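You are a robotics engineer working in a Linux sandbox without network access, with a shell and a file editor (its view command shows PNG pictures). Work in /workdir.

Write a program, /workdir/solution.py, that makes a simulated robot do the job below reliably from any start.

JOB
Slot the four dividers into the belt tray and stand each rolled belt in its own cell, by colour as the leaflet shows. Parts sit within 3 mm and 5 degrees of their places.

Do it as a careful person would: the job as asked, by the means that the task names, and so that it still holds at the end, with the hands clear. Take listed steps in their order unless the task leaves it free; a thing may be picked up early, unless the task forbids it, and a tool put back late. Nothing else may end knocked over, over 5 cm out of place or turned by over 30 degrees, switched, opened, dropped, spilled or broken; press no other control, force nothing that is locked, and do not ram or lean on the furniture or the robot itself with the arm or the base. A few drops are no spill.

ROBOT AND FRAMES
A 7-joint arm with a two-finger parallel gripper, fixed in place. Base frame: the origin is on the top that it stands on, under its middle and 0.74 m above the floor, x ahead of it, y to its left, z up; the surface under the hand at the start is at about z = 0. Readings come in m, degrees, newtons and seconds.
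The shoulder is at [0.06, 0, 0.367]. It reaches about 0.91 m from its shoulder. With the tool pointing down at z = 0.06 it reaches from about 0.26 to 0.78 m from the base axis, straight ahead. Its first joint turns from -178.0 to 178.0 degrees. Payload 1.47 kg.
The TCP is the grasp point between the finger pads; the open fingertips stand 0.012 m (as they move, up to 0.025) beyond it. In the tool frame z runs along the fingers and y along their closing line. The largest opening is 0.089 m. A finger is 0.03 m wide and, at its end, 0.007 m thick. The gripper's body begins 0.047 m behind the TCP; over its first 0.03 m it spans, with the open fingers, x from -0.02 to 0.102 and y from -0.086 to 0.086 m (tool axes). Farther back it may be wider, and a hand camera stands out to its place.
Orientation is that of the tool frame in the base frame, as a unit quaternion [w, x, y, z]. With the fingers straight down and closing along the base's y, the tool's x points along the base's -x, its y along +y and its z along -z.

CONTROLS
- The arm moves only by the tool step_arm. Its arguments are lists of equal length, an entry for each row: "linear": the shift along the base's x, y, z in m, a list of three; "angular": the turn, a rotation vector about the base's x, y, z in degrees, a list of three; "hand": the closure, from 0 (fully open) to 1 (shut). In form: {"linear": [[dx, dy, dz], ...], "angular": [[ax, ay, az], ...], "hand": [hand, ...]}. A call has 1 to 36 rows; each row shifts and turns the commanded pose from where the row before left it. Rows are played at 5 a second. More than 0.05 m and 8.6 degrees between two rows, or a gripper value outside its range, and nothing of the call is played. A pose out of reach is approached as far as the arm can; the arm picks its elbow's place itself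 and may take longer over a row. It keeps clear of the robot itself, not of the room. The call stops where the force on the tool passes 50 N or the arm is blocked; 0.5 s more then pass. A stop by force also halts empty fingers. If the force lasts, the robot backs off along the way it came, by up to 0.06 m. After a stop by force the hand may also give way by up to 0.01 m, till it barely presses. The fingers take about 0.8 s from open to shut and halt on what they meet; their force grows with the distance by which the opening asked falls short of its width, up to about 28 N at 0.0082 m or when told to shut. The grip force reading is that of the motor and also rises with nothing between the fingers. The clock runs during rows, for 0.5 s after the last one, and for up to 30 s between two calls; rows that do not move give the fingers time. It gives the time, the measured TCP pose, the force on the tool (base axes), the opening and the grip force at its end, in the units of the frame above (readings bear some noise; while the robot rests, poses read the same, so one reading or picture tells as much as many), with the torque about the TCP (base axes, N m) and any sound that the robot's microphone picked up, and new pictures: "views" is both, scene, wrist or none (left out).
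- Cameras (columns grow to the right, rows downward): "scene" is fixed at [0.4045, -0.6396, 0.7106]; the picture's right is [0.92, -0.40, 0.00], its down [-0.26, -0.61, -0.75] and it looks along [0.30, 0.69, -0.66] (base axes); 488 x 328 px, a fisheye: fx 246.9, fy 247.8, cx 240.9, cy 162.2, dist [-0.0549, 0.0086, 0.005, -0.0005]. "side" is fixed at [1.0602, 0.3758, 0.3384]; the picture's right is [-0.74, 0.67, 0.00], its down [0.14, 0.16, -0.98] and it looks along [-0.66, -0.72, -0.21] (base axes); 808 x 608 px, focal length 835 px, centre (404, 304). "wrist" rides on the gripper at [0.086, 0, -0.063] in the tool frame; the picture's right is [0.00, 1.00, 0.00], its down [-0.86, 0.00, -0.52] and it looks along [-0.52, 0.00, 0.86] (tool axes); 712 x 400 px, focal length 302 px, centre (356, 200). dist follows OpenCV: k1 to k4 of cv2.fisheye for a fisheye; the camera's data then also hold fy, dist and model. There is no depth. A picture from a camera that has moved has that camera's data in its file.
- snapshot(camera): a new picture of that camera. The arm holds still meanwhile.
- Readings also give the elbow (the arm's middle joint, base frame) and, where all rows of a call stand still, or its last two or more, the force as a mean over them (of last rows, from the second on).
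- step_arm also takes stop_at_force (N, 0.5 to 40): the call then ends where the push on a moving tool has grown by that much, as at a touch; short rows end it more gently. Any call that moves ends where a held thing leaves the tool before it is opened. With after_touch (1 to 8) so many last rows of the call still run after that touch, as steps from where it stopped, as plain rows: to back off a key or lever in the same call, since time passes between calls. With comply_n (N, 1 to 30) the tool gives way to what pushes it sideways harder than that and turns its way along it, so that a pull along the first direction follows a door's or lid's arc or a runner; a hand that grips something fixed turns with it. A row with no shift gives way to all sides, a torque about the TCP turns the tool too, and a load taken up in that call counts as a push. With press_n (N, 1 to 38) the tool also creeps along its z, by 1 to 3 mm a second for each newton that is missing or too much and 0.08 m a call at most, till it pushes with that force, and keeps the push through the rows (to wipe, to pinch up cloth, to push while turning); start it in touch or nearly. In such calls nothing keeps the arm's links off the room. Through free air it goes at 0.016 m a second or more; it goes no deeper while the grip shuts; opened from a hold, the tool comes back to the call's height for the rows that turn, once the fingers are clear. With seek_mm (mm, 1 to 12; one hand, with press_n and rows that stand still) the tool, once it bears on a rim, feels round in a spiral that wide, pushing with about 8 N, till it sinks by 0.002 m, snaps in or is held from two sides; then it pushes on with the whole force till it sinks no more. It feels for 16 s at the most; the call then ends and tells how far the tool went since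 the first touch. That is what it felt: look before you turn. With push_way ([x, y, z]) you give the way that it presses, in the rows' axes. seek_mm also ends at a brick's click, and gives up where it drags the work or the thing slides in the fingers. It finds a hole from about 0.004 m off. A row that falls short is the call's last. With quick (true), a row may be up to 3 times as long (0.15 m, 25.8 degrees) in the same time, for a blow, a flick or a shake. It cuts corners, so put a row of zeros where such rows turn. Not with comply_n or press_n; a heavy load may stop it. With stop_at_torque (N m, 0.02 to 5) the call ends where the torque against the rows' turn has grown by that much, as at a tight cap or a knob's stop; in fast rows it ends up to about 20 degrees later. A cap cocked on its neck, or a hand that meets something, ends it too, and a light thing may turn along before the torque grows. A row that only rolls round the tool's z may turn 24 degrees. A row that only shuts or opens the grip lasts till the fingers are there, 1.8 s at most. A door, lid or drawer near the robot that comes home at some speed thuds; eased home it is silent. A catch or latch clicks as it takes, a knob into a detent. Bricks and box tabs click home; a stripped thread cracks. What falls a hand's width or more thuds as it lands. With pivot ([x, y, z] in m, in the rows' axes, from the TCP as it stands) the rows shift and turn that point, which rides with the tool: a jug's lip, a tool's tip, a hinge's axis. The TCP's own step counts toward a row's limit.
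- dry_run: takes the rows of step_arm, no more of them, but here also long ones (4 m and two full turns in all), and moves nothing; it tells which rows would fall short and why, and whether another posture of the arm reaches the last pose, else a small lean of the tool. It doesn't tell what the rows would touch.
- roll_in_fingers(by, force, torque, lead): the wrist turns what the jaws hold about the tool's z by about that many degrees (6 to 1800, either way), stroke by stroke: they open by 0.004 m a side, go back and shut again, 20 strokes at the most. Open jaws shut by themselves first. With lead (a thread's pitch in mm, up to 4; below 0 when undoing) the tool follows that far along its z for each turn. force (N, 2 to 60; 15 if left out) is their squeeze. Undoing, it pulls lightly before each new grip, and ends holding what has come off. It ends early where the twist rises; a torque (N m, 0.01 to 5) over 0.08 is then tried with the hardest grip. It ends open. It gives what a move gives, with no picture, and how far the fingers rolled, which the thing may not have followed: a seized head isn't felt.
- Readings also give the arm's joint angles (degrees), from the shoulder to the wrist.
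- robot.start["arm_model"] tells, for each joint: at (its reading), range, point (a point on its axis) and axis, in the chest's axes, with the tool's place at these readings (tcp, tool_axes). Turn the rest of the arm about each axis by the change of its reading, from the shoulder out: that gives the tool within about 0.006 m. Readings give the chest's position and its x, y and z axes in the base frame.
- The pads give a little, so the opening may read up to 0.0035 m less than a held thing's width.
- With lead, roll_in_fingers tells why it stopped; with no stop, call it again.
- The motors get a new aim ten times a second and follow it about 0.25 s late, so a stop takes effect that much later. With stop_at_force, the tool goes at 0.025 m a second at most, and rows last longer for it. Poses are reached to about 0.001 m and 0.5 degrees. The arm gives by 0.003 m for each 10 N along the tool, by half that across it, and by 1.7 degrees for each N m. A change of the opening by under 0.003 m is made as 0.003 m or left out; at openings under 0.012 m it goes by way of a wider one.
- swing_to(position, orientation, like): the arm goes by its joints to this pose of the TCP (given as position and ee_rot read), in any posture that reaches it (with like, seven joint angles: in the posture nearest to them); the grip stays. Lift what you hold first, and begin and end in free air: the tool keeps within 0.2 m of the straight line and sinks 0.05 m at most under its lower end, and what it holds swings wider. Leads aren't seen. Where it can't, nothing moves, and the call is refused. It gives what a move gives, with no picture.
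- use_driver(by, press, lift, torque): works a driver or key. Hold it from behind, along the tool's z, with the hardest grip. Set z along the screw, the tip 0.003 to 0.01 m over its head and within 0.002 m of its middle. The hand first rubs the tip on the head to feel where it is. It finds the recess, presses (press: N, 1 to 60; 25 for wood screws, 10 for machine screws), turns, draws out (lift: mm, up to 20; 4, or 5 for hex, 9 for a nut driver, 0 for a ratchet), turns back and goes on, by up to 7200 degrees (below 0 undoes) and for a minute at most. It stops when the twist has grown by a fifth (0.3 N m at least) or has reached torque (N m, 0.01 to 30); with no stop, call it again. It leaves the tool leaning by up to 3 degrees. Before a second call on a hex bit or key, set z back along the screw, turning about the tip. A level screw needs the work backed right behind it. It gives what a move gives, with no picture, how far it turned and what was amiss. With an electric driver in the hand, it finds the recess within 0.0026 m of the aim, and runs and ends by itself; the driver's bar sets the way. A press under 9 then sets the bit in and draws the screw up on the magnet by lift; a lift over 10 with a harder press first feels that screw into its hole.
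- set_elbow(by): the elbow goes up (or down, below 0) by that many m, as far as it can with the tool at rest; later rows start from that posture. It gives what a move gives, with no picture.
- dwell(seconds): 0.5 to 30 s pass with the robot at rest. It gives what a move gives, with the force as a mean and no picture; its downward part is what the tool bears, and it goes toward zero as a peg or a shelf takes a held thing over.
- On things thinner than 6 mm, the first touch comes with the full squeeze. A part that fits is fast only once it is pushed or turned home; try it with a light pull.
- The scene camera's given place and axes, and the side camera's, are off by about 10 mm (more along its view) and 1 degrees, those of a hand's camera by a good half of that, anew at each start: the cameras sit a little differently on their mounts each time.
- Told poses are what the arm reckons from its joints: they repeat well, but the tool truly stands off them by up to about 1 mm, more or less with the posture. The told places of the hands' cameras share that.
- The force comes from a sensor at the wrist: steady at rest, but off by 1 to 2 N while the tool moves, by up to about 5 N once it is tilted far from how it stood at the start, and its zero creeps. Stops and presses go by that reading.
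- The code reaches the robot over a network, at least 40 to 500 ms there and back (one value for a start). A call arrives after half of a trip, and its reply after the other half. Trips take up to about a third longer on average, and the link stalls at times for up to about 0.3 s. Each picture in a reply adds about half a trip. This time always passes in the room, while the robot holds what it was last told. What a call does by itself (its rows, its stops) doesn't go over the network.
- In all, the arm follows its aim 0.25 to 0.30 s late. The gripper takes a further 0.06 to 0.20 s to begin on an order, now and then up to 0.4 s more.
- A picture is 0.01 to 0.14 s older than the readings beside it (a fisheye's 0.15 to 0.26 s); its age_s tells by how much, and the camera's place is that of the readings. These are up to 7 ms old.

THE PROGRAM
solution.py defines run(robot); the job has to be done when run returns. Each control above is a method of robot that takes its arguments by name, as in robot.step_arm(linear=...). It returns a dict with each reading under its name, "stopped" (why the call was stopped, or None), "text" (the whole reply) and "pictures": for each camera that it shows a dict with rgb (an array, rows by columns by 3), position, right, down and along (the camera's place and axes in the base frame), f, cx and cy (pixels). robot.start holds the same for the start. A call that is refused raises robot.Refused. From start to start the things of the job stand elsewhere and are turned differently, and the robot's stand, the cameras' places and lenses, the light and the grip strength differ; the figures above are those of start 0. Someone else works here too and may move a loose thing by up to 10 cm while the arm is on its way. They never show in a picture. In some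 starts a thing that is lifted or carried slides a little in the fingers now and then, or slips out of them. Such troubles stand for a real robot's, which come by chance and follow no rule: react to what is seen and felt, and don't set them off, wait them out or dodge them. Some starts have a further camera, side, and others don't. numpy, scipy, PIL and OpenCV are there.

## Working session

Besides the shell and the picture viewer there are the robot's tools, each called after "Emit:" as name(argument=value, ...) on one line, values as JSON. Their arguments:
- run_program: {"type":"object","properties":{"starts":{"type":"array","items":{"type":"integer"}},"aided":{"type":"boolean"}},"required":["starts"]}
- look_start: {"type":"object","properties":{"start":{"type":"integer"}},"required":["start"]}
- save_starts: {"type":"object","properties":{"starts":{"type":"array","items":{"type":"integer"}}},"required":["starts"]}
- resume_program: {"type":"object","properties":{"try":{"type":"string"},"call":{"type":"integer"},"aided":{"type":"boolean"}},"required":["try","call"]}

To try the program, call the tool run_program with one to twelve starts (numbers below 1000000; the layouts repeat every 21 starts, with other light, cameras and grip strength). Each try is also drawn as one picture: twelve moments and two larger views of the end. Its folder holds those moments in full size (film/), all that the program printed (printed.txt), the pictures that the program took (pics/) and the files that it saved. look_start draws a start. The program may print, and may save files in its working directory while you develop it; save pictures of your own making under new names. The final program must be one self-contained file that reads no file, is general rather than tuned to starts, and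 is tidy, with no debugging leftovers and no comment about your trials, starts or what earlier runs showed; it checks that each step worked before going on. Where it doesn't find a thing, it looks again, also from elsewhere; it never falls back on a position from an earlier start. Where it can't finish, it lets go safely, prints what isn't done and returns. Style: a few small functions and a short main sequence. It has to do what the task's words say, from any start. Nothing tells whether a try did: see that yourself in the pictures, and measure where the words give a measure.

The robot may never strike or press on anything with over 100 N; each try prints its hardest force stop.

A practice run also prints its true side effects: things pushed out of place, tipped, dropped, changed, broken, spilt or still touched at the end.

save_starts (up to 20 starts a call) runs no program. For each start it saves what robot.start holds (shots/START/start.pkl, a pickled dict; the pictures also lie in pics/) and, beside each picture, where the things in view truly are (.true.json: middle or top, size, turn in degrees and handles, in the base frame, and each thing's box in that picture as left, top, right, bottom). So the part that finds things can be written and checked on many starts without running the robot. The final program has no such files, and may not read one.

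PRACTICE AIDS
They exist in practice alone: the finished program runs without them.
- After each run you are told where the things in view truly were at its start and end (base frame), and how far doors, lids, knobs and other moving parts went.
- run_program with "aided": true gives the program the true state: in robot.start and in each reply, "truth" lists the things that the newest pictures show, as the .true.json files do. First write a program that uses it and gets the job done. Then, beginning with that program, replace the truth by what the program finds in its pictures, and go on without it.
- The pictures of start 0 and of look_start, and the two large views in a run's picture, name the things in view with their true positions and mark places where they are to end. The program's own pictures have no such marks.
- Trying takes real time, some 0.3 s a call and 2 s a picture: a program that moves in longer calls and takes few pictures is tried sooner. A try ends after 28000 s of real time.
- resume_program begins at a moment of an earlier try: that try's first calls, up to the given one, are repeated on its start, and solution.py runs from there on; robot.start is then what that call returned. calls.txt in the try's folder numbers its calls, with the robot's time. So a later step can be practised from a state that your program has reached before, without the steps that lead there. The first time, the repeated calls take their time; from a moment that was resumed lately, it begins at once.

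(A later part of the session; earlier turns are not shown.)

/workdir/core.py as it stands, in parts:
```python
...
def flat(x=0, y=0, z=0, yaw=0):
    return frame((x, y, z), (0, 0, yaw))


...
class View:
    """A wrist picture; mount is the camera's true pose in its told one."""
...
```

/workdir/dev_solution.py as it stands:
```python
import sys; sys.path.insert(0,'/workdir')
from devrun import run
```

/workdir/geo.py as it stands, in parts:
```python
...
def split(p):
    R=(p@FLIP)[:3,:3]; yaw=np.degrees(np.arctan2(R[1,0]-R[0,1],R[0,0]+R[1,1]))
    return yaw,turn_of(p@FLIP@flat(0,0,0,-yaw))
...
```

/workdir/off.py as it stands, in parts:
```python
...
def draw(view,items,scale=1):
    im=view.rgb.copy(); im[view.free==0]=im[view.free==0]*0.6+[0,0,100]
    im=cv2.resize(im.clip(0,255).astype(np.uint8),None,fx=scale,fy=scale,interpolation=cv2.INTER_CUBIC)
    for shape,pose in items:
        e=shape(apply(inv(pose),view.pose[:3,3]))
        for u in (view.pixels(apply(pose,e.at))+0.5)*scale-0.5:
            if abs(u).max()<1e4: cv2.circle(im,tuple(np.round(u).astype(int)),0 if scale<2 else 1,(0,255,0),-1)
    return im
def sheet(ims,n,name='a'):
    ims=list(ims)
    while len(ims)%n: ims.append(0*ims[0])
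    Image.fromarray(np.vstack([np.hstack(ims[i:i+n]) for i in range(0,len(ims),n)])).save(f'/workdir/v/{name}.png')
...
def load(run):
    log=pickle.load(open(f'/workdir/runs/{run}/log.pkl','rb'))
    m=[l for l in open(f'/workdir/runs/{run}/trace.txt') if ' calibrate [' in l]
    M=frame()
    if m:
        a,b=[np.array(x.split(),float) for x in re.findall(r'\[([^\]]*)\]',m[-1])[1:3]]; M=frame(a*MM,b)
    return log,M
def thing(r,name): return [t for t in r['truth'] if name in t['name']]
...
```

View /workdir/runs/016_start200/film.png

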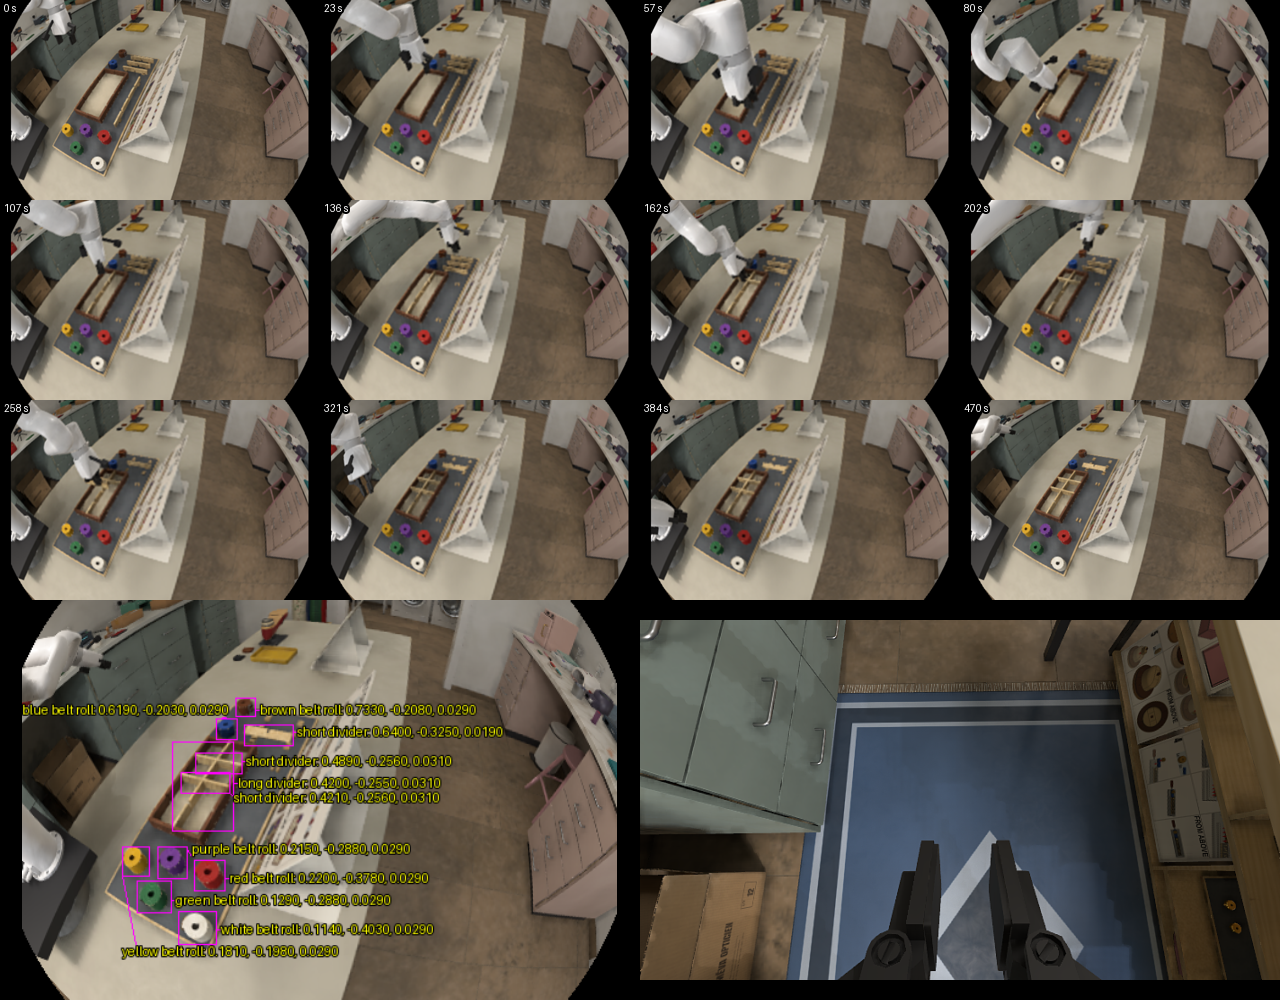

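View /workdir/runs/016_start201/film.png

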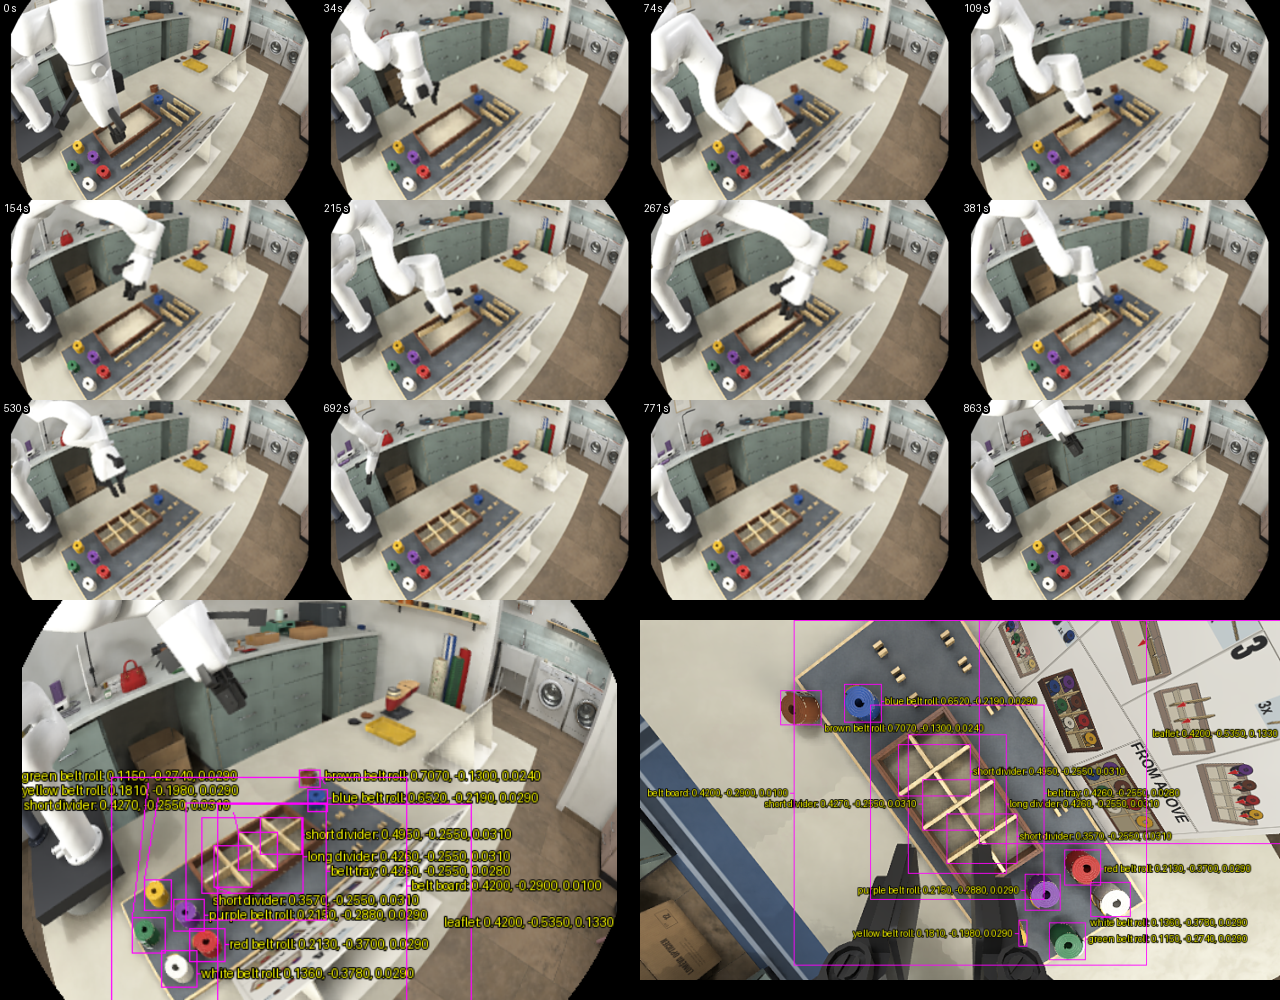

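```bash
cd /workdir; for s in 200 201 209 210; do echo == $s; awk '{print $4}' runs/016_start$s/calls.txt | sort | uniq -c | tr '\n' ' '; echo; ls runs/016_start$s/pics/*wrist.png | wc -l; done; tail -40 runs/016_start209/calls.txt | tr '\n' ';'; echo; ls runs/016_start209/pics | tail -8; cat runs/016_start209/pics/$(ls runs/016_start209/pics | grep json | tail -1)
```

```text
== 200
     41 dry_run      28 set_elbow     156 step_arm       2 swing_to 
42
== 201
    122 dry_run      39 set_elbow     307 step_arm       7 swing_to 
78
== 209
     65 dry_run      28 set_elbow     366 step_arm       1 swing_to 
87
== 210
     49 dry_run      23 set_elbow     280 step_arm       1 swing_to 
66
421 730.8 s step_arm;422 731.1 s dry_run;423 733.0 s step_arm;424 734.1 s step_arm;425 736.1 s step_arm;426 737.2 s step_arm;427 737.6 s dry_run;428 739.5 s step_arm;429 740.5 s step_arm;430 742.5 s step_arm;431 743.6 s step_arm;432 744.0 s dry_run;433 745.7 s step_arm;434 746.8 s step_arm;435 748.8 s step_arm;436 749.9 s step_arm;437 750.3 s dry_run;438 752.0 s step_arm;439 753.1 s step_arm;440 755.1 s step_arm;441 756.2 s step_arm;442 756.6 s dry_run;443 758.3 s step_arm;444 759.4 s step_arm;445 761.5 s step_arm;446 762.5 s step_arm;447 763.0 s dry_run;448 764.7 s step_arm;449 765.7 s step_arm;450 767.8 s step_arm;451 768.9 s step_arm;452 769.3 s dry_run;453 771.0 s step_arm;454 772.1 s step_arm;455 774.1 s step_arm;456 775.2 s step_arm;457 775.6 s dry_run;458 777.3 s step_arm;459 778.4 s step_arm;460 780.4 s step_arm;
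494_wrist.json
494_wrist.png
499_wrist.json
499_wrist.png
504_wrist.json
504_wrist.png
509_wrist.json
509_wrist.png
{"position": [0.2563, 0.4212, 0.2353], "right": [0.7056, 0.7087, -0.0006], "down": [0.7086, -0.7055, 0.0075], "along": [0.0049, -0.0058, -1.0], "f": 302.2, "cx": 356.0, "cy": 200.0, "age_s": 0.029}
```

```bash
cd /workdir; cp dev_solution.py solution.py
```

```text
(no output)
```

Emit:
run_program(starts=[200,201,209,210], aided=true)

```text
start 200: the program ran to its end; ended at 629 s after 330 calls; force stops 0; side effects: none; picture: runs/017_start200/film.png
truly, at the start (base frame, m): long divider middle [0.42, -0.395, 0.025], turned 180.0 degrees; short divider middle [0.61, -0.345, 0.025], turned -90.0 degrees; short divider middle [0.66, -0.345, 0.025], turned -90.0 degrees; short divider middle [0.71, -0.345, 0.025], turned -90.0 degrees; purple belt roll middle [0.215, -0.288, 0.029], turned 120.0 degrees; brown belt roll middle [0.733, -0.208, 0.029], turned -66.0 degrees; red belt roll middle [0.22, -0.378, 0.029], turned 114.0 degrees; yellow belt roll middle [0.181, -0.198, 0.029], turned 97.0 degrees; blue belt roll middle [0.619, -0.203, 0.029], turned 132.0 degrees; green belt roll middle [0.129, -0.288, 0.029], turned 140.0 degrees; white belt roll middle [0.114, -0.403, 0.029], turned 123.0 degrees; belt tray middle [0.42, -0.255, 0.028], turned 180.0 degrees; belt board middle [0.42, -0.29, 0.01], turned 180.0 degrees
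truly, at the end (base frame, m): long divider middle [0.42, -0.256, 0.031], turned -180.0 degrees; short divider middle [0.42, -0.256, 0.031], turned 90.0 degrees; short divider middle [0.489, -0.256, 0.031], turned -90.0 degrees; short divider middle [0.351, -0.256, 0.031], turned -90.0 degrees; purple belt roll middle [0.524, -0.287, 0.035], turned 119.0 degrees; brown belt roll middle [0.455, -0.287, 0.035], turned 118.0 degrees; red belt roll middle [0.386, -0.288, 0.035], turned 119.0 degrees; yellow belt roll middle [0.316, -0.288, 0.035], turned 118.0 degrees; blue belt roll middle [0.524, -0.218, 0.035], turned 118.0 degrees; green belt roll middle [0.455, -0.218, 0.035], turned 116.0 degrees; white belt roll middle [0.386, -0.219, 0.035], turned 116.0 degrees; belt tray middle [0.42, -0.255, 0.028], turned -180.0 degrees; belt board middle [0.42, -0.29, 0.01], turned 180.0 degrees; leaflet middle [0.42, -0.535, 0.133], turned 180.0 degrees

start 201: the program ran to its end; ended at 789 s after 435 calls; force stops 0; side effects: none; picture: runs/017_start201/film.png
truly, at the start (base frame, m): long divider middle [0.42, -0.395, 0.025], turned 180.0 degrees; short divider middle [0.61, -0.345, 0.025], turned -90.0 degrees; short divider middle [0.66, -0.345, 0.025], turned -90.0 degrees; short divider middle [0.71, -0.345, 0.025], turned -90.0 degrees; purple belt roll middle [0.215, -0.288, 0.029], turned 120.0 degrees; brown belt roll middle [0.707, -0.13, 0.025], turned -21.0 degrees; red belt roll middle [0.213, -0.37, 0.029], turned 171.0 degrees; yellow belt roll middle [0.181, -0.198, 0.029], turned 97.0 degrees; blue belt roll middle [0.652, -0.219, 0.029], turned 18.0 degrees; green belt roll middle [0.114, -0.274, 0.029], turned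 -112.0 degrees; white belt roll middle [0.135, -0.378, 0.029], turned 103.0 degrees; leaflet middle [0.42, -0.535, 0.133], turned -180.0 degrees; belt board middle [0.42, -0.29, 0.01], turned 180.0 degrees; belt tray middle [0.42, -0.255, 0.028], turned 180.0 degrees
truly, at the end (base frame, m): long divider middle [0.42, -0.256, 0.031], turned -180.0 degrees; short divider middle [0.351, -0.256, 0.031], turned 90.0 degrees; short divider middle [0.489, -0.255, 0.031], turned -90.0 degrees; short divider middle [0.42, -0.255, 0.031], turned 90.0 degrees; purple belt roll middle [0.523, -0.287, 0.035], turned 119.0 degrees; brown belt roll middle [0.455, -0.288, 0.035], turned 119.0 degrees; red belt roll middle [0.386, -0.288, 0.035], turned 120.0 degrees; yellow belt roll middle [0.316, -0.289, 0.035], turned 117.0 degrees; blue belt roll middle [0.523, -0.22, 0.035], turned 118.0 degrees; green belt roll middle [0.454, -0.22, 0.035], turned 119.0 degrees; white belt roll middle [0.385, -0.22, 0.035], turned 120.0 degrees; belt tray middle [0.42, -0.256, 0.028], turned 180.0 degrees; belt board middle [0.42, -0.29, 0.01], turned 180.0 degrees; leaflet middle [0.42, -0.535, 0.133], turned -180.0 degrees
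Going on, as the middle short divider doesn't go in.
Going on, as the fingers missed the yellow belt.

start 209: the program ran to its end; ended at 661 s after 377 calls; force stops 0; side effects: none; picture: runs/017_start209/film.png
truly, at the start (base frame, m): long divider middle [0.395, 0.42, 0.025], turned -90.0 degrees; short divider middle [0.345, 0.61, 0.025], turned 0.0 degrees; short divider middle [0.345, 0.66, 0.025], turned 0.0 degrees; short divider middle [0.345, 0.71, 0.025], turned 0.0 degrees; purple belt roll middle [0.288, 0.215, 0.029], turned -150.0 degrees; brown belt roll middle [0.175, 0.7, 0.029], turned 172.0 degrees; red belt roll middle [0.378, 0.22, 0.029], turned -156.0 degrees; yellow belt roll middle [0.213, 0.232, 0.029], turned 83.0 degrees; blue belt roll middle [0.163, 0.623, 0.029], turned 157.0 degrees; green belt roll middle [0.288, 0.129, 0.029], turned -130.0 degrees; white belt roll middle [0.38, 0.106, 0.029], turned -168.0 degrees; leaflet middle [0.535, 0.42, 0.133], turned -90.0 degrees; belt tray middle [0.255, 0.42, 0.028], turned -90.0 degrees; belt board middle [0.29, 0.42, 0.01], turned -90.0 degrees
truly, at the end (base frame, m): long divider middle [0.255, 0.42, 0.031], turned -90.0 degrees; short divider middle [0.255, 0.351, 0.031], turned 0.0 degrees; short divider middle [0.255, 0.489, 0.031], turned 0.0 degrees; short divider middle [0.255, 0.42, 0.031], turned 0.0 degrees; purple belt roll middle [0.288, 0.523, 0.035], turned -150.0 degrees; brown belt roll middle [0.288, 0.454, 0.035], turned -150.0 degrees; red belt roll middle [0.287, 0.385, 0.035], turned -150.0 degrees; yellow belt roll middle [0.286, 0.316, 0.035], turned -149.0 degrees; blue belt roll middle [0.218, 0.524, 0.035], turned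 -153.0 degrees; green belt roll middle [0.217, 0.454, 0.035], turned -150.0 degrees; white belt roll middle [0.218, 0.385, 0.035], turned -153.0 degrees; belt tray middle [0.255, 0.42, 0.028], turned -90.0 degrees; belt board middle [0.29, 0.42, 0.01], turned -90.0 degrees; leaflet middle [0.535, 0.42, 0.133], turned -90.0 degrees

start 210: the program ran to its end; ended at 722 s after 467 calls; force stops 0; side effects: none; picture: runs/017_start210/film.png
truly, at the start (base frame, m): long divider middle [0.42, -0.395, 0.025], turned 180.0 degrees; short divider middle [0.61, -0.345, 0.025], turned -90.0 degrees; short divider middle [0.66, -0.345, 0.025], turned -90.0 degrees; short divider middle [0.71, -0.345, 0.025], turned -90.0 degrees; purple belt roll middle [0.215, -0.288, 0.029], turned 120.0 degrees; brown belt roll middle [0.715, -0.181, 0.029], turned 24.0 degrees; red belt roll middle [0.238, -0.387, 0.029], turned -169.0 degrees; yellow belt roll middle [0.181, -0.198, 0.029], turned 97.0 degrees; blue belt roll middle [0.611, -0.168, 0.029], turned -173.0 degrees; green belt roll middle [0.105, -0.299, 0.029], turned 130.0 degrees; white belt roll middle [0.135, -0.398, 0.029], turned -110.0 degrees; belt tray middle [0.42, -0.255, 0.028], turned 180.0 degrees; belt board middle [0.42, -0.29, 0.01], turned 180.0 degrees
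truly, at the end (base frame, m): long divider middle [0.42, -0.255, 0.031], turned 180.0 degrees; short divider middle [0.42, -0.255, 0.031], turned 90.0 degrees; short divider middle [0.489, -0.255, 0.031], turned -90.0 degrees; short divider middle [0.351, -0.255, 0.031], turned -90.0 degrees; purple belt roll middle [0.523, -0.288, 0.035], turned 119.0 degrees; brown belt roll middle [0.454, -0.288, 0.035], turned 120.0 degrees; red belt roll middle [0.386, -0.288, 0.035], turned 119.0 degrees; yellow belt roll middle [0.318, -0.287, 0.035], turned 119.0 degrees; blue belt roll middle [0.524, -0.219, 0.035], turned 117.0 degrees; green belt roll middle [0.456, -0.219, 0.035], turned 117.0 degrees; white belt roll middle [0.386, -0.218, 0.035], turned 120.0 degrees; belt tray middle [0.42, -0.255, 0.028], turned 180.0 degrees; belt board middle [0.42, -0.29, 0.01], turned 180.0 degrees; leaflet middle [0.42, -0.535, 0.133], turned 180.0 degrees
Going on, as the red belt has moved.
Going on, as the yellow belt isn't in its place yet.
Going on, as the yellow belt doesn't go down.
Going on, as the yellow belt doesn't go down.
```

```bash
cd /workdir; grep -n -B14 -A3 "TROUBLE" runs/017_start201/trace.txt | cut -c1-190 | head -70
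```

```text
44-109   200s     play False 8 dz 19.5 [-0.1, 0.5, 0.1] [-0.07, -0.02, 0.01] stopped in row 7: the force on the tool changed by
45-114   206s   in_hand d [-0.8   0.37  4.84] [ 0.02 -1.62 -0.13] q0.91
46-114   206s   tray True [419.6 -254.1 -0.2 y179.8 t0.0] q0.81
47-117   211s   settle [-0.1  -0.08  0.89]
48-118   213s     play False 3 dz 11.7 [-0.4, 0.2, 0.0] [-0.01, -0.07, 0.0] stopped in row 3: the force on the tool changed by
49-123   219s   in_hand d [-0.   -0.22  0.09] [-0.    0.02 -0.04] q0.80
50-123   219s   tray True [419.8 -255.4 -0.2 y179.8 t0.0] q0.77
51-127   226s   settle [-0.37  0.11 -0.41]
52-128   227s     play False 3 dz 11.5 [-0.7, 0.4, 0.3] [-0.03, -0.07, -0.01] stopped in row 3: the force on the tool changed by
53-133   234s   in_hand d [ 0.   -0.03  0.08] [-0.    0.02 -0.04] q0.79
54-133   234s   tray True [419.6 -255.4 -0.1 y179.8 t0.0] q0.81
55-135   237s   settle [-0.08  0.07  0.03]
56-136   240s     play True 3 dz 0.3 [-0.6, 0.4, 0.3] [-0.08, 0.0, -0.06] 
57-137   243s     play False 8 dz 10.5 [-1.0, 0.6, 1.6] [-0.12, -0.03, -0.07] stopped in row 11: the force on the tool changed b
58:138   245s   TROUBLE in slot_in : the middle short divider doesn't go in
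59-138   245s   LAY ASIDE
60-141   252s     play False 10 dz 18.4 [-0.1, 0.0, -0.1] [0.01, -0.03, 0.01] stopped in row 12: the force on the tool changed b
61-147   262s   tray True [420.1 -254.9 0.1 y179.9 t0.0] q0.91
--
120-269   488s   hover d [ 0.12 -0.05 -0.33] [-0.13 -0.05 -0.07] q0.79
121-271   493s     play True 6 dz 0.1 [0.3, -0.1, 0.9] [0.02, 0.03, 0.0] 
122-273   497s   picked w 0.0464 [0.0, 0.1, -0.3] [-55.4, 14.5, -11.0, 143.1, 6.6, 22.9, 143.1]
123-277   508s   in_hand d [ 0.36  1.   -0.35] [-0.01  0.23 -0.16] q0.78
124-277   508s   tray True [420.4 -255.3 -0.2 y179.8 t0.0] q0.84
125-279   512s     play True 4 dz -0.1 [-0.1, -0.1, -0.2] [0.03, -0.02, 0.0] 
126-280   513s     play True 4 dz -0.3 [0.4, -0.1, -0.1] [0.02, 0.06, 0.02] 
127-283   518s   tray True [420.0 -255.1 0.1 y179.8 t0.0] q0.81
128-283   518s   measure red belt [34.0 34.4 51.9 y-61.0 t0.0] q0.86
129-283   518s == PART yellow belt
130-288   525s   measure yellow belt [240.1 -54.6 45.9 y-82.9 t0.0] q0.92
131-288   525s   plans 8 (0.3 [0.0 0.0 9.1 y-41.0 t0.0] l0 seat) (0.3 [-0.0 -0.0 9.1 y154.0 t0.0] l0 seat)
132-292   532s   hover d [ 0.1   0.04 -0.08] [-0.15 -0.06 -0.03] q0.80
133-294   536s     play False 6 dz 11.7 [0.5, 0.8, 2.6] [0.01, 0.0, 0.02] stopped in row 10: the force on the tool changed b
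134:296   539s   TROUBLE in pick_up : the fingers missed the yellow belt
135-296   539s == PART yellow belt
136-301   546s   measure yellow belt None q0.00
137-301   546s scan lon[0 0] lef[-68   0] mid[0 0] rig[69  0] pur[-103   33] bro[-35  34] red[34 34] yel- whi[285 125] gre[303  16] blu[-227  -36]
```

```bash
cd /workdir; awk '/PART red/{f=1} /PART white/{f=0} f' runs/017_start210/trace.txt | cut -c1-170 | head -90
```

```text
193   303s == PART red belt
198   311s   measure red belt [180.3 131.8 46.3 y11.6 t0.0] q0.86
198   311s   plans 8 (0.0 [0.0 0.0 9.1 y-26.0 t0.0] l0 seat) (0.3 [0.0 0.0 9.1 y-41.0 t0.0] l0 seat)
202   321s   hover d [-1.11  0.38  0.06] [-0.01 -0.01 -0.01] q0.11
202   321s   TROUBLE in pick_up : the red belt has moved
202   321s == PART red belt
207   326s   measure red belt [200.1 83.5 46.3 y12.8 t0.0] q0.86
207   326s scan lon[0 0] lef[-68   0] mid[0 0] rig[69  0] pur[-103   34] bro[-34  35] red[200  83] yel[240 -54] whi[281 140] gre[313  47] blu[-193  -86]
214   333s   measure red belt [200.0 83.3 46.3 y12.7 t0.0] q0.85
214   333s   plans 8 (0.0 [0.0 0.0 9.1 y-26.0 t0.0] l0 seat) (0.3 [0.0 0.0 9.1 y-41.0 t0.0] l0 seat)
221   342s   hover d [ 0.21  0.41 -0.15] [-0.02  0.04  0.01] q0.79
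223   345s     play True 6 dz 0.0 [0.2, -0.1, 0.4] [0.01, 0.03, -0.01] 
225   349s   picked w 0.0465 [0.2, 0.2, -0.8] [-33.8, 12.5, -28.1, 148.4, 16.0, 21.1, 116.9]
229   358s   in_hand d [ 0.74  1.15 -0.02] [-0.18  0.22 -0.18] q0.81
229   358s   tray True [420.7 -255.4 0.2 y180.0 t0.0] q0.86
231   361s     play True 4 dz -0.1 [0.4, -0.4, -0.2] [0.06, 0.06, -0.01] 
232   363s     play True 4 dz -0.2 [0.2, -0.1, -0.4] [0.02, 0.04, -0.01] 
235   366s   tray True [420.6 -255.3 0.3 y180.0 t0.0] q0.84
235   366s   measure red belt [34.3 34.9 51.7 y-60.6 t0.0] q0.82
235   366s == PART yellow belt
240   373s   measure yellow belt [241.0 -54.5 45.7 y-82.9 t0.0] q0.92
240   373s   plans 8 (0.3 [0.0 0.0 9.1 y-41.0 t0.0] l0 seat) (0.3 [-0.0 -0.0 9.1 y154.0 t0.0] l0 seat)
244   379s   hover d [ 0.08 -0.49  0.02] [-0.14 -0.04 -0.05] q0.80
246   383s     play True 6 dz -0.7 [0.0, -0.5, 0.3] [0.06, 0.02, -0.01] 
248   388s   picked w 0.0465 [0.6, -0.3, -0.3] [-87.0, -11.8, 36.8, 175.2, 26.7, 16.0, -133.1]
251   390s   in_hand d [0.89 0.73 0.13] [-0.17 -0.04 -0.43] q0.84
251   390s   tray True [420.5 -253.1 -0.4 y-179.4 t0.0] q0.49
253   393s     play True 4 dz -0.2 [0.1, -0.4, -0.4] [0.05, 0.03, -0.01] 
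254   395s     play True 4 dz 0.0 [0.2, 0.0, -0.1] [-0.01, 0.04, -0.01] 
257   398s   tray True [420.6 -251.1 0.3 y-179.9 t0.0] q0.72
257   398s   measure yellow belt [104.2 38.5 51.7 y-61.4 t0.0] q0.86
257   398s   TROUBLE in put_home : the yellow belt isn't in its place yet
257   398s == PART yellow belt
262   403s   measure yellow belt [104.4 38.7 51.7 y-61.2 t0.0] q0.95
262   403s   plans 8 (2.9 [0.0 0.0 17.9 y-26.0 t0.0] l0 seat) (3.2 [0.0 0.0 17.9 y-11.0 t0.0] l0 seat)
268   411s   hover d [ 0.08 -0.09  0.04] [ 0.01  0.05 -0.02] q0.78
270   414s     play True 6 dz -0.4 [0.2, -0.3, 0.1] [0.03, 0.05, -0.01] 
272   418s   picked w 0.0467 [0.0, -0.1, -0.8] [-65.5, 9.8, 16.0, 146.3, -6.7, 24.5, -136.4]
274   420s   in_hand d [ 0.55  0.97 -0.12] [-0.07 -0.13  0.08] q0.85
274   420s   tray True [420.4 -247.8 -0.1 y-179.7 t0.0] q0.70
276   422s     play False 4 dz 20.1 [0.3, -0.1, -0.5] [0.01, 0.05, -0.01] stopped in row 4: the force on the tool changed by
279   425s   in_hand d [-0.14  0.16 -0.01] [-1.49 -3.24  0.06] q0.83
279   425s   tray True [420.4 -246.8 0.1 y-179.9 t0.0] q0.74
281   427s     play False 4 dz 19.0 [0.1, -0.1, -0.6] [0.0, 0.03, -0.01] stopped in row 4: the force on the tool changed by
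284   430s   in_hand d [ 0.01 -0.    0.11] [-1.05 -2.7   0.09] q0.85
284   430s   tray True [420.5 -247.0 0.2 y-179.9 t0.0] q0.73
286   432s     play False 4 dz 18.2 [-0.2, -0.5, -0.2] [0.07, -0.01, 0.0] stopped in row 4: the force on the tool changed by
287   434s   TROUBLE in set_down : the yellow belt doesn't go down
287   434s   LAY ASIDE
290   444s     play False 10 dz 10.7 [-0.3, 1.1, 1.7] [-0.01, 0.1, -0.02] stopped in row 13: the force on the tool changed b
296   451s   tray True [420.7 -248.1 -0.2 y-179.8 t0.0] q0.49
296   451s == PART yellow belt
300   454s   measure yellow belt [0.0 112.0 46.2 y90.4 t0.0] q0.96
300   454s   plans 8 (0.3 [0.0 0.0 9.1 y-11.0 t0.0] l0 seat) (0.3 [-0.0 -0.0 9.1 y154.0 t0.0] l0 seat)
304   460s   hover d [ 0.51 -0.38 -0.14] [ 0.13 -0.06  0.04] q0.82
306   464s     play True 6 dz -0.7 [0.0, -0.3, 0.2] [0.04, 0.0, 0.0] 
308   467s   picked w 0.0467 [0.1, -0.2, -0.8] [-39.3, 28.3, -5.7, 119.7, 5.5, 31.9, 51.5]
311   474s   in_hand d [-0.36  1.36  0.13] [-0.15 -0.07 -0.14] q0.81
311   474s   tray True [420.3 -248.7 -1.0 y-179.8 t0.0] q0.51
313   477s     play False 4 dz 11.0 [-0.2, -0.3, -0.5] [0.04, -0.01, -0.01] stopped in row 5: the force on the tool changed by
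316   480s   in_hand d [-0.38  0.12  0.04] [-0.58 -2.04 -0.08] q0.80
316   480s   tray True [420.5 -249.0 -1.0 y-179.8 t0.0] q0.52
318   483s     play False 4 dz 10.4 [0.1, -0.4, -0.6] [0.05, 0.02, -0.01] stopped in row 6: the force on the tool changed by
321   486s   in_hand d [-0.41  0.14  0.02] [-0.34 -1.97 -0.17] q0.83
321   486s   tray True [420.2 -249.4 -1.7 y-179.9 t0.0] q0.54
323   489s     play False 4 dz 9.6 [-0.1, -0.4, -0.5] [0.06, -0.02, -0.01] stopped in row 6: the force on the tool changed by
324   490s   TROUBLE in set_down : the yellow belt doesn't go down
324   490s   LAY ASIDE
328   503s     play False 10 dz 11.4 [0.0, -0.5, -0.1] [0.06, -0.04, 0.0] stopped in row 13: the force on the tool changed b
334   510s   tray True [420.9 -255.1 -0.5 y-180.0 t0.0] q0.87
334   510s == PART yellow belt
338   515s   measure yellow belt [211.2 104.5 46.5 y1.1 t0.0] q0.90
338   515s   plans 8 (0.0 [0.0 0.0 9.1 y-26.0 t0.0] l0 seat) (0.3 [0.0 0.0 9.1 y-41.0 t0.0] l0 seat)
342   521s   hover d [ 0.5   0.64 -0.23] [-0.01 -0.03 -0.  ] q0.78
344   525s     play True 6 dz 0.4 [-0.6, -0.2, 0.3] [0.02, -0.08, -0.01] 
346   528s   picked w 0.0465 [-0.1, -0.6, -0.4] [-47.9, 13.3, -17.8, 145.6, 10.8, 22.1, 129.6]
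350   538s   in_hand d [ 1.02  0.83 -0.35] [-0.02 -0.17  0.32] q0.84
350   538s   tray True [420.6 -253.1 -0.3 y-179.3 t0.0] q0.59
352   541s     play True 4 dz -0.3 [-0.2, -0.5, -0.6] [0.05, -0.02, 0.0] 
353   543s     play True 4 dz 0.3 [-0.1, -0.3, -0.6] [0.04, -0.01, -0.01] 
356   546s   tray True [420.5 -253.0 -0.1 y-179.3 t0.0] q0.53
356   546s   measure yellow belt [102.8 34.9 52.1 y-61.7 t0.0] q0.85
```

```bash
cd /workdir; cat > t26.py <<'E'
from off import *
log,M=load('017_start210')
ims=[]
for n,tr in ((250,flat(.4205,-.2531,-.0004,-179.4)),(257,flat(.4206,-.2511,.0003,-179.9)),(273,flat(.4204,-.2478,0,-179.7)),(296,flat(.4207,-.2481,0,-179.8))):
    while not log[n][2].get('pictures'): n+=1
    r=log[n][2]; v=View(r,M); t=thing(r,'tray'); print(n,t[0]['centre'],t[0]['yaw'],r['position'],r['joint angles'])
    ims.append(draw(v,[(tray_edges,tr)]))
sheet(ims,2)
E
python3 t26.py
```

```text
251 [0.42, -0.255, 0.028] 180.0 [0.3172, -0.2894, 0.1114] [-91.0, 15.1, 39.5, 145.1, -23.4, 25.3, -107.2]
257 [0.42, -0.255, 0.028] 180.0 [0.3181, -0.2892, 0.1188] [-91.8, 13.4, 40.8, 145.4, -21.0, 25.9, -109.9]
274 [0.42, -0.255, 0.028] 180.0 [0.3168, -0.2858, 0.1196] [-64.9, 9.6, 15.9, 146.8, -6.6, 24.2, -134.4]
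296 [0.42, -0.255, 0.028] 180.0 [0.4379, -0.2117, 0.2013] [-2.6, 8.9, -14.2, 131.5, -37.3, 51.4, 125.9]
```

View /workdir/v/a.png

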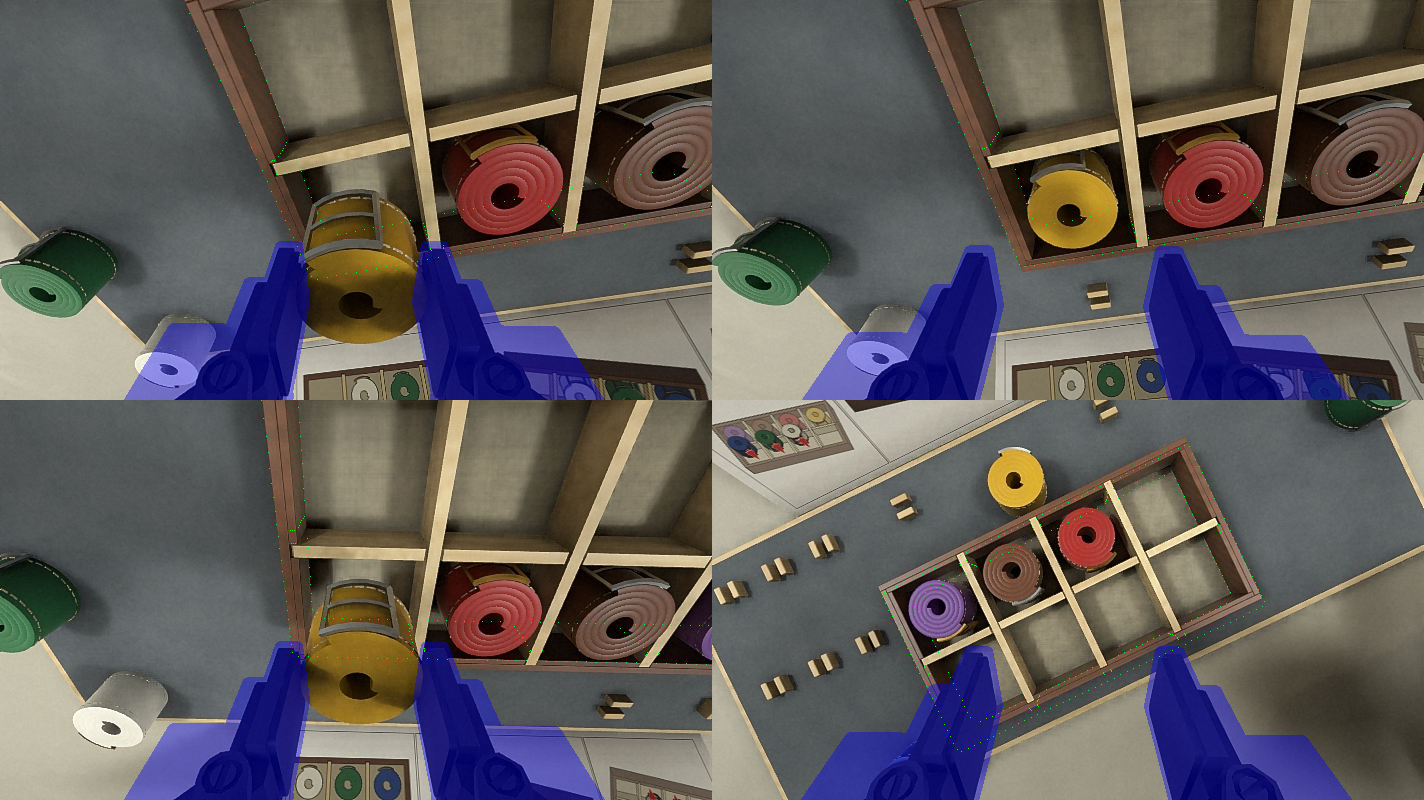

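```bash
cd /workdir; for s in 120 121 122 123 124 125 126 129 131 135 137 147; do echo "$s: $(grep -E 'will drop|slipped|left the tool' runs/015_start$s/trace.txt | cut -c1-150 | tr -s ' ' | tr '\n' '|')"; done; cat runs/015_start131/printed.txt | head -3
```

```text
120:  27 60s will drop after 0.178 of 0.2| 42 84s play False dz -0.2 [-0.3, -0.4, 0.9] [0.02, -0.02, 0.0] stopped in row 1: the held thing left the tool (de| 42 84s TROUBLE in check_grip : the long divider slipped out| raise Trouble(f"the {part.name} slipped out")|core.Trouble: the long divider slipped out|
121:  51 112s will drop after 0.124 of 0.299| 70 142s play False dz 12.9 [-1.7, -0.6, 0.1] [0.09, -0.22, 0.04] stopped in row 1: the held thing left the tool (de| 70 142s TROUBLE in check_grip : the left short divider slipped out| raise Trouble(f"the {part.name} slipped out")|core.Trouble: the left short divider slipped out|
122:  50 123s will drop after 0.094 of 0.299| 69 159s play False dz 13.4 [0.2, 0.1, 0.2] [-0.01, 0.03, 0.0] stopped in row 1: the held thing left the tool (de| 69 159s TROUBLE in check_grip : the left short divider slipped out| raise Trouble(f"the {part.name} slipped out")|core.Trouble: the left short divider slipped out|
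123:  54 130s will drop after 0.061 of 0.254| 73 167s play False dz -3.2 [0.0, 0.2, 0.0] [-0.03, -0.02, 0.03] stopped in row 1: the held thing left the tool (de| 73 167s TROUBLE in check_grip : the left short divider slipped out| raise Trouble(f"the {part.name} slipped out")|core.Trouble: the left short divider slipped out|
124:  21 37s will drop after 0.168 of 0.2| 40 93s play False dz 0.1 [0.3, 0.3, 0.0] [-0.05, 0.05, 0.0] stopped in row 1: the held thing left the tool (de| 40 93s TROUBLE in check_grip : the long divider slipped out| raise Trouble(f"the {part.name} slipped out")|core.Trouble: the long divider slipped out|
125:  95 178s will drop after 0.154 of 0.316|115 203s play False dz -1.6 [-0.3, 0.0, 0.4] [-0.01, -0.03, 0.0] stopped in row 1: the held thing left the tool (de|115 203s TROUBLE in check_grip : the middle short divider slipped out| raise Trouble(f"the {part.name} slipped out")|core.Trouble: the middle short divider slipped out|
126:  47 94s will drop after 0.284 of 0.298| 63 122s play False dz -0.5 [0.6, -0.5, 0.0] [0.07, 0.07, -0.02] stopped in row 1: the held thing left the tool (de| 63 122s TROUBLE in check_grip : the left short divider slipped out| raise Trouble(f"the {part.name} slipped out")|core.Trouble: the left short divider slipped out|
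129:  37 84s TROUBLE in check_grip : the long divider slipped out| raise Trouble(f"the {part.name} slipped out")|core.Trouble: the long divider slipped out|
131:  41 81s play False dz 0.4 [0.2, 0.3, -0.3] [-0.03, 0.04, 0.0] stopped in row 7: the held thing left the tool; th| 41 81s TROUBLE in check_grip : the long divider slipped out| raise Trouble(f"the {part.name} slipped out")|core.Trouble: the long divider slipped out|
135:  35 83s TROUBLE in check_grip : the long divider slipped out| raise Trouble(f"the {part.name} slipped out")|core.Trouble: the long divider slipped out|
137: 157 248s will drop after 0.179 of 0.352|173 276s play False dz 9.4 [0.1, -0.3, 0.1] [0.04, 0.03, 0.0] stopped in row 1: the held thing left the tool (de|173 276s TROUBLE in check_grip : the brown belt slipped out| raise Trouble(f"the {part.name} slipped out")|core.Trouble: the brown belt slipped out|
147: 168 277s will drop after 0.233 of 0.339|188 308s play False dz 8.7 [-0.6, 0.6, 0.3] [-0.09, -0.11, 0.0] stopped in row 1: the held thing left the tool (de|188 308s TROUBLE in check_grip : the brown belt slipped out| raise Trouble(f"the {part.name} slipped out")|core.Trouble: the brown belt slipped out|
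dev stop KeyError 'truth'
```

```bash
cd /workdir; cat > t27.py <<'E'
from off import *
ims=[]
for s in (129,131,135):
    log,M=load(f'015_start{s}')
    n0=[i for i,(n,k,r) in enumerate(log) if n=='step_arm' and k['hand'][-1]==1][0]
    print(s)
    for i in range(n0,min(n0+7,len(log))):
        n,k,r=log[i]
        if n=='step_arm': print('  ',i,len(k['hand']),r['time_s'],r['position'],r['gripper_width'],r['grasp_force'],(r['stopped'] or '')[:60],[l for l in r['text'].split('\n') if 'sound' in l.lower()])
    r=[r for n,k,r in log if r.get('pictures')][-1]; ims.append(r['pictures']['wrist']['rgb'])
import json
for s,n in ((200,None),(209,None)):
    print(open(f'runs/016_start{s}/printed.txt').read()[:100])
sheet(ims,2)
E
python3 t27.py
```

```text
129
   36 1 81.8 [0.5714, 0.0137, 0.0503] 0.006 27.1  []
   37 6 83.7 [0.5716, 0.0136, 0.1006] 0.0 1.6  []
   38 1 85.1 [0.5718, 0.0135, 0.1005] 0.0612 0.1  []
   39 2 86.3 [0.571, 0.013, 0.1798] 0.0612 0.0  []
   41 5 88.1 [0.5434, -0.0139, 0.2207] 0.0612 0.0  []
   42 1 88.9 [0.5434, -0.0139, 0.2206] 0.0612 0.1  []
131
   38 1 76.7 [0.3963, 0.4135, 0.0502] 0.006 27.9  []
   39 6 78.5 [0.3956, 0.4132, 0.1003] 0.006 27.5  []
   41 7 80.8 [0.2559, 0.3687, 0.1064] 0.0 22.8 stopped in row 7: the held thing left the tool; the commande []
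   42 1 82.2 [0.2559, 0.3685, 0.1063] 0.0608 0.0  []
   43 2 83.6 [0.2557, 0.3686, 0.1796] 0.0608 0.1  []
135
   34 1 81.5 [0.5711, 0.0114, 0.0501] 0.0059 27.2  []
   35 6 83.3 [0.5706, 0.0118, 0.1001] 0.0004 1.6  []
   36 1 84.8 [0.5708, 0.0116, 0.1001] 0.0616 0.1  []
   37 2 86.0 [0.5705, 0.0117, 0.1804] 0.0616 0.0  []
   39 5 87.8 [0.5421, -0.0172, 0.2207] 0.0616 0.2  []
   40 1 88.7 [0.5424, -0.017, 0.2207] 0.0616 0.1  []
Going on, as the middle short divider slipped out.
Going on, as the right short divider slipped out.
Going on, as the blue belt slipped out.
Going on, as the hand can't get there.
Going on, as the hand
```

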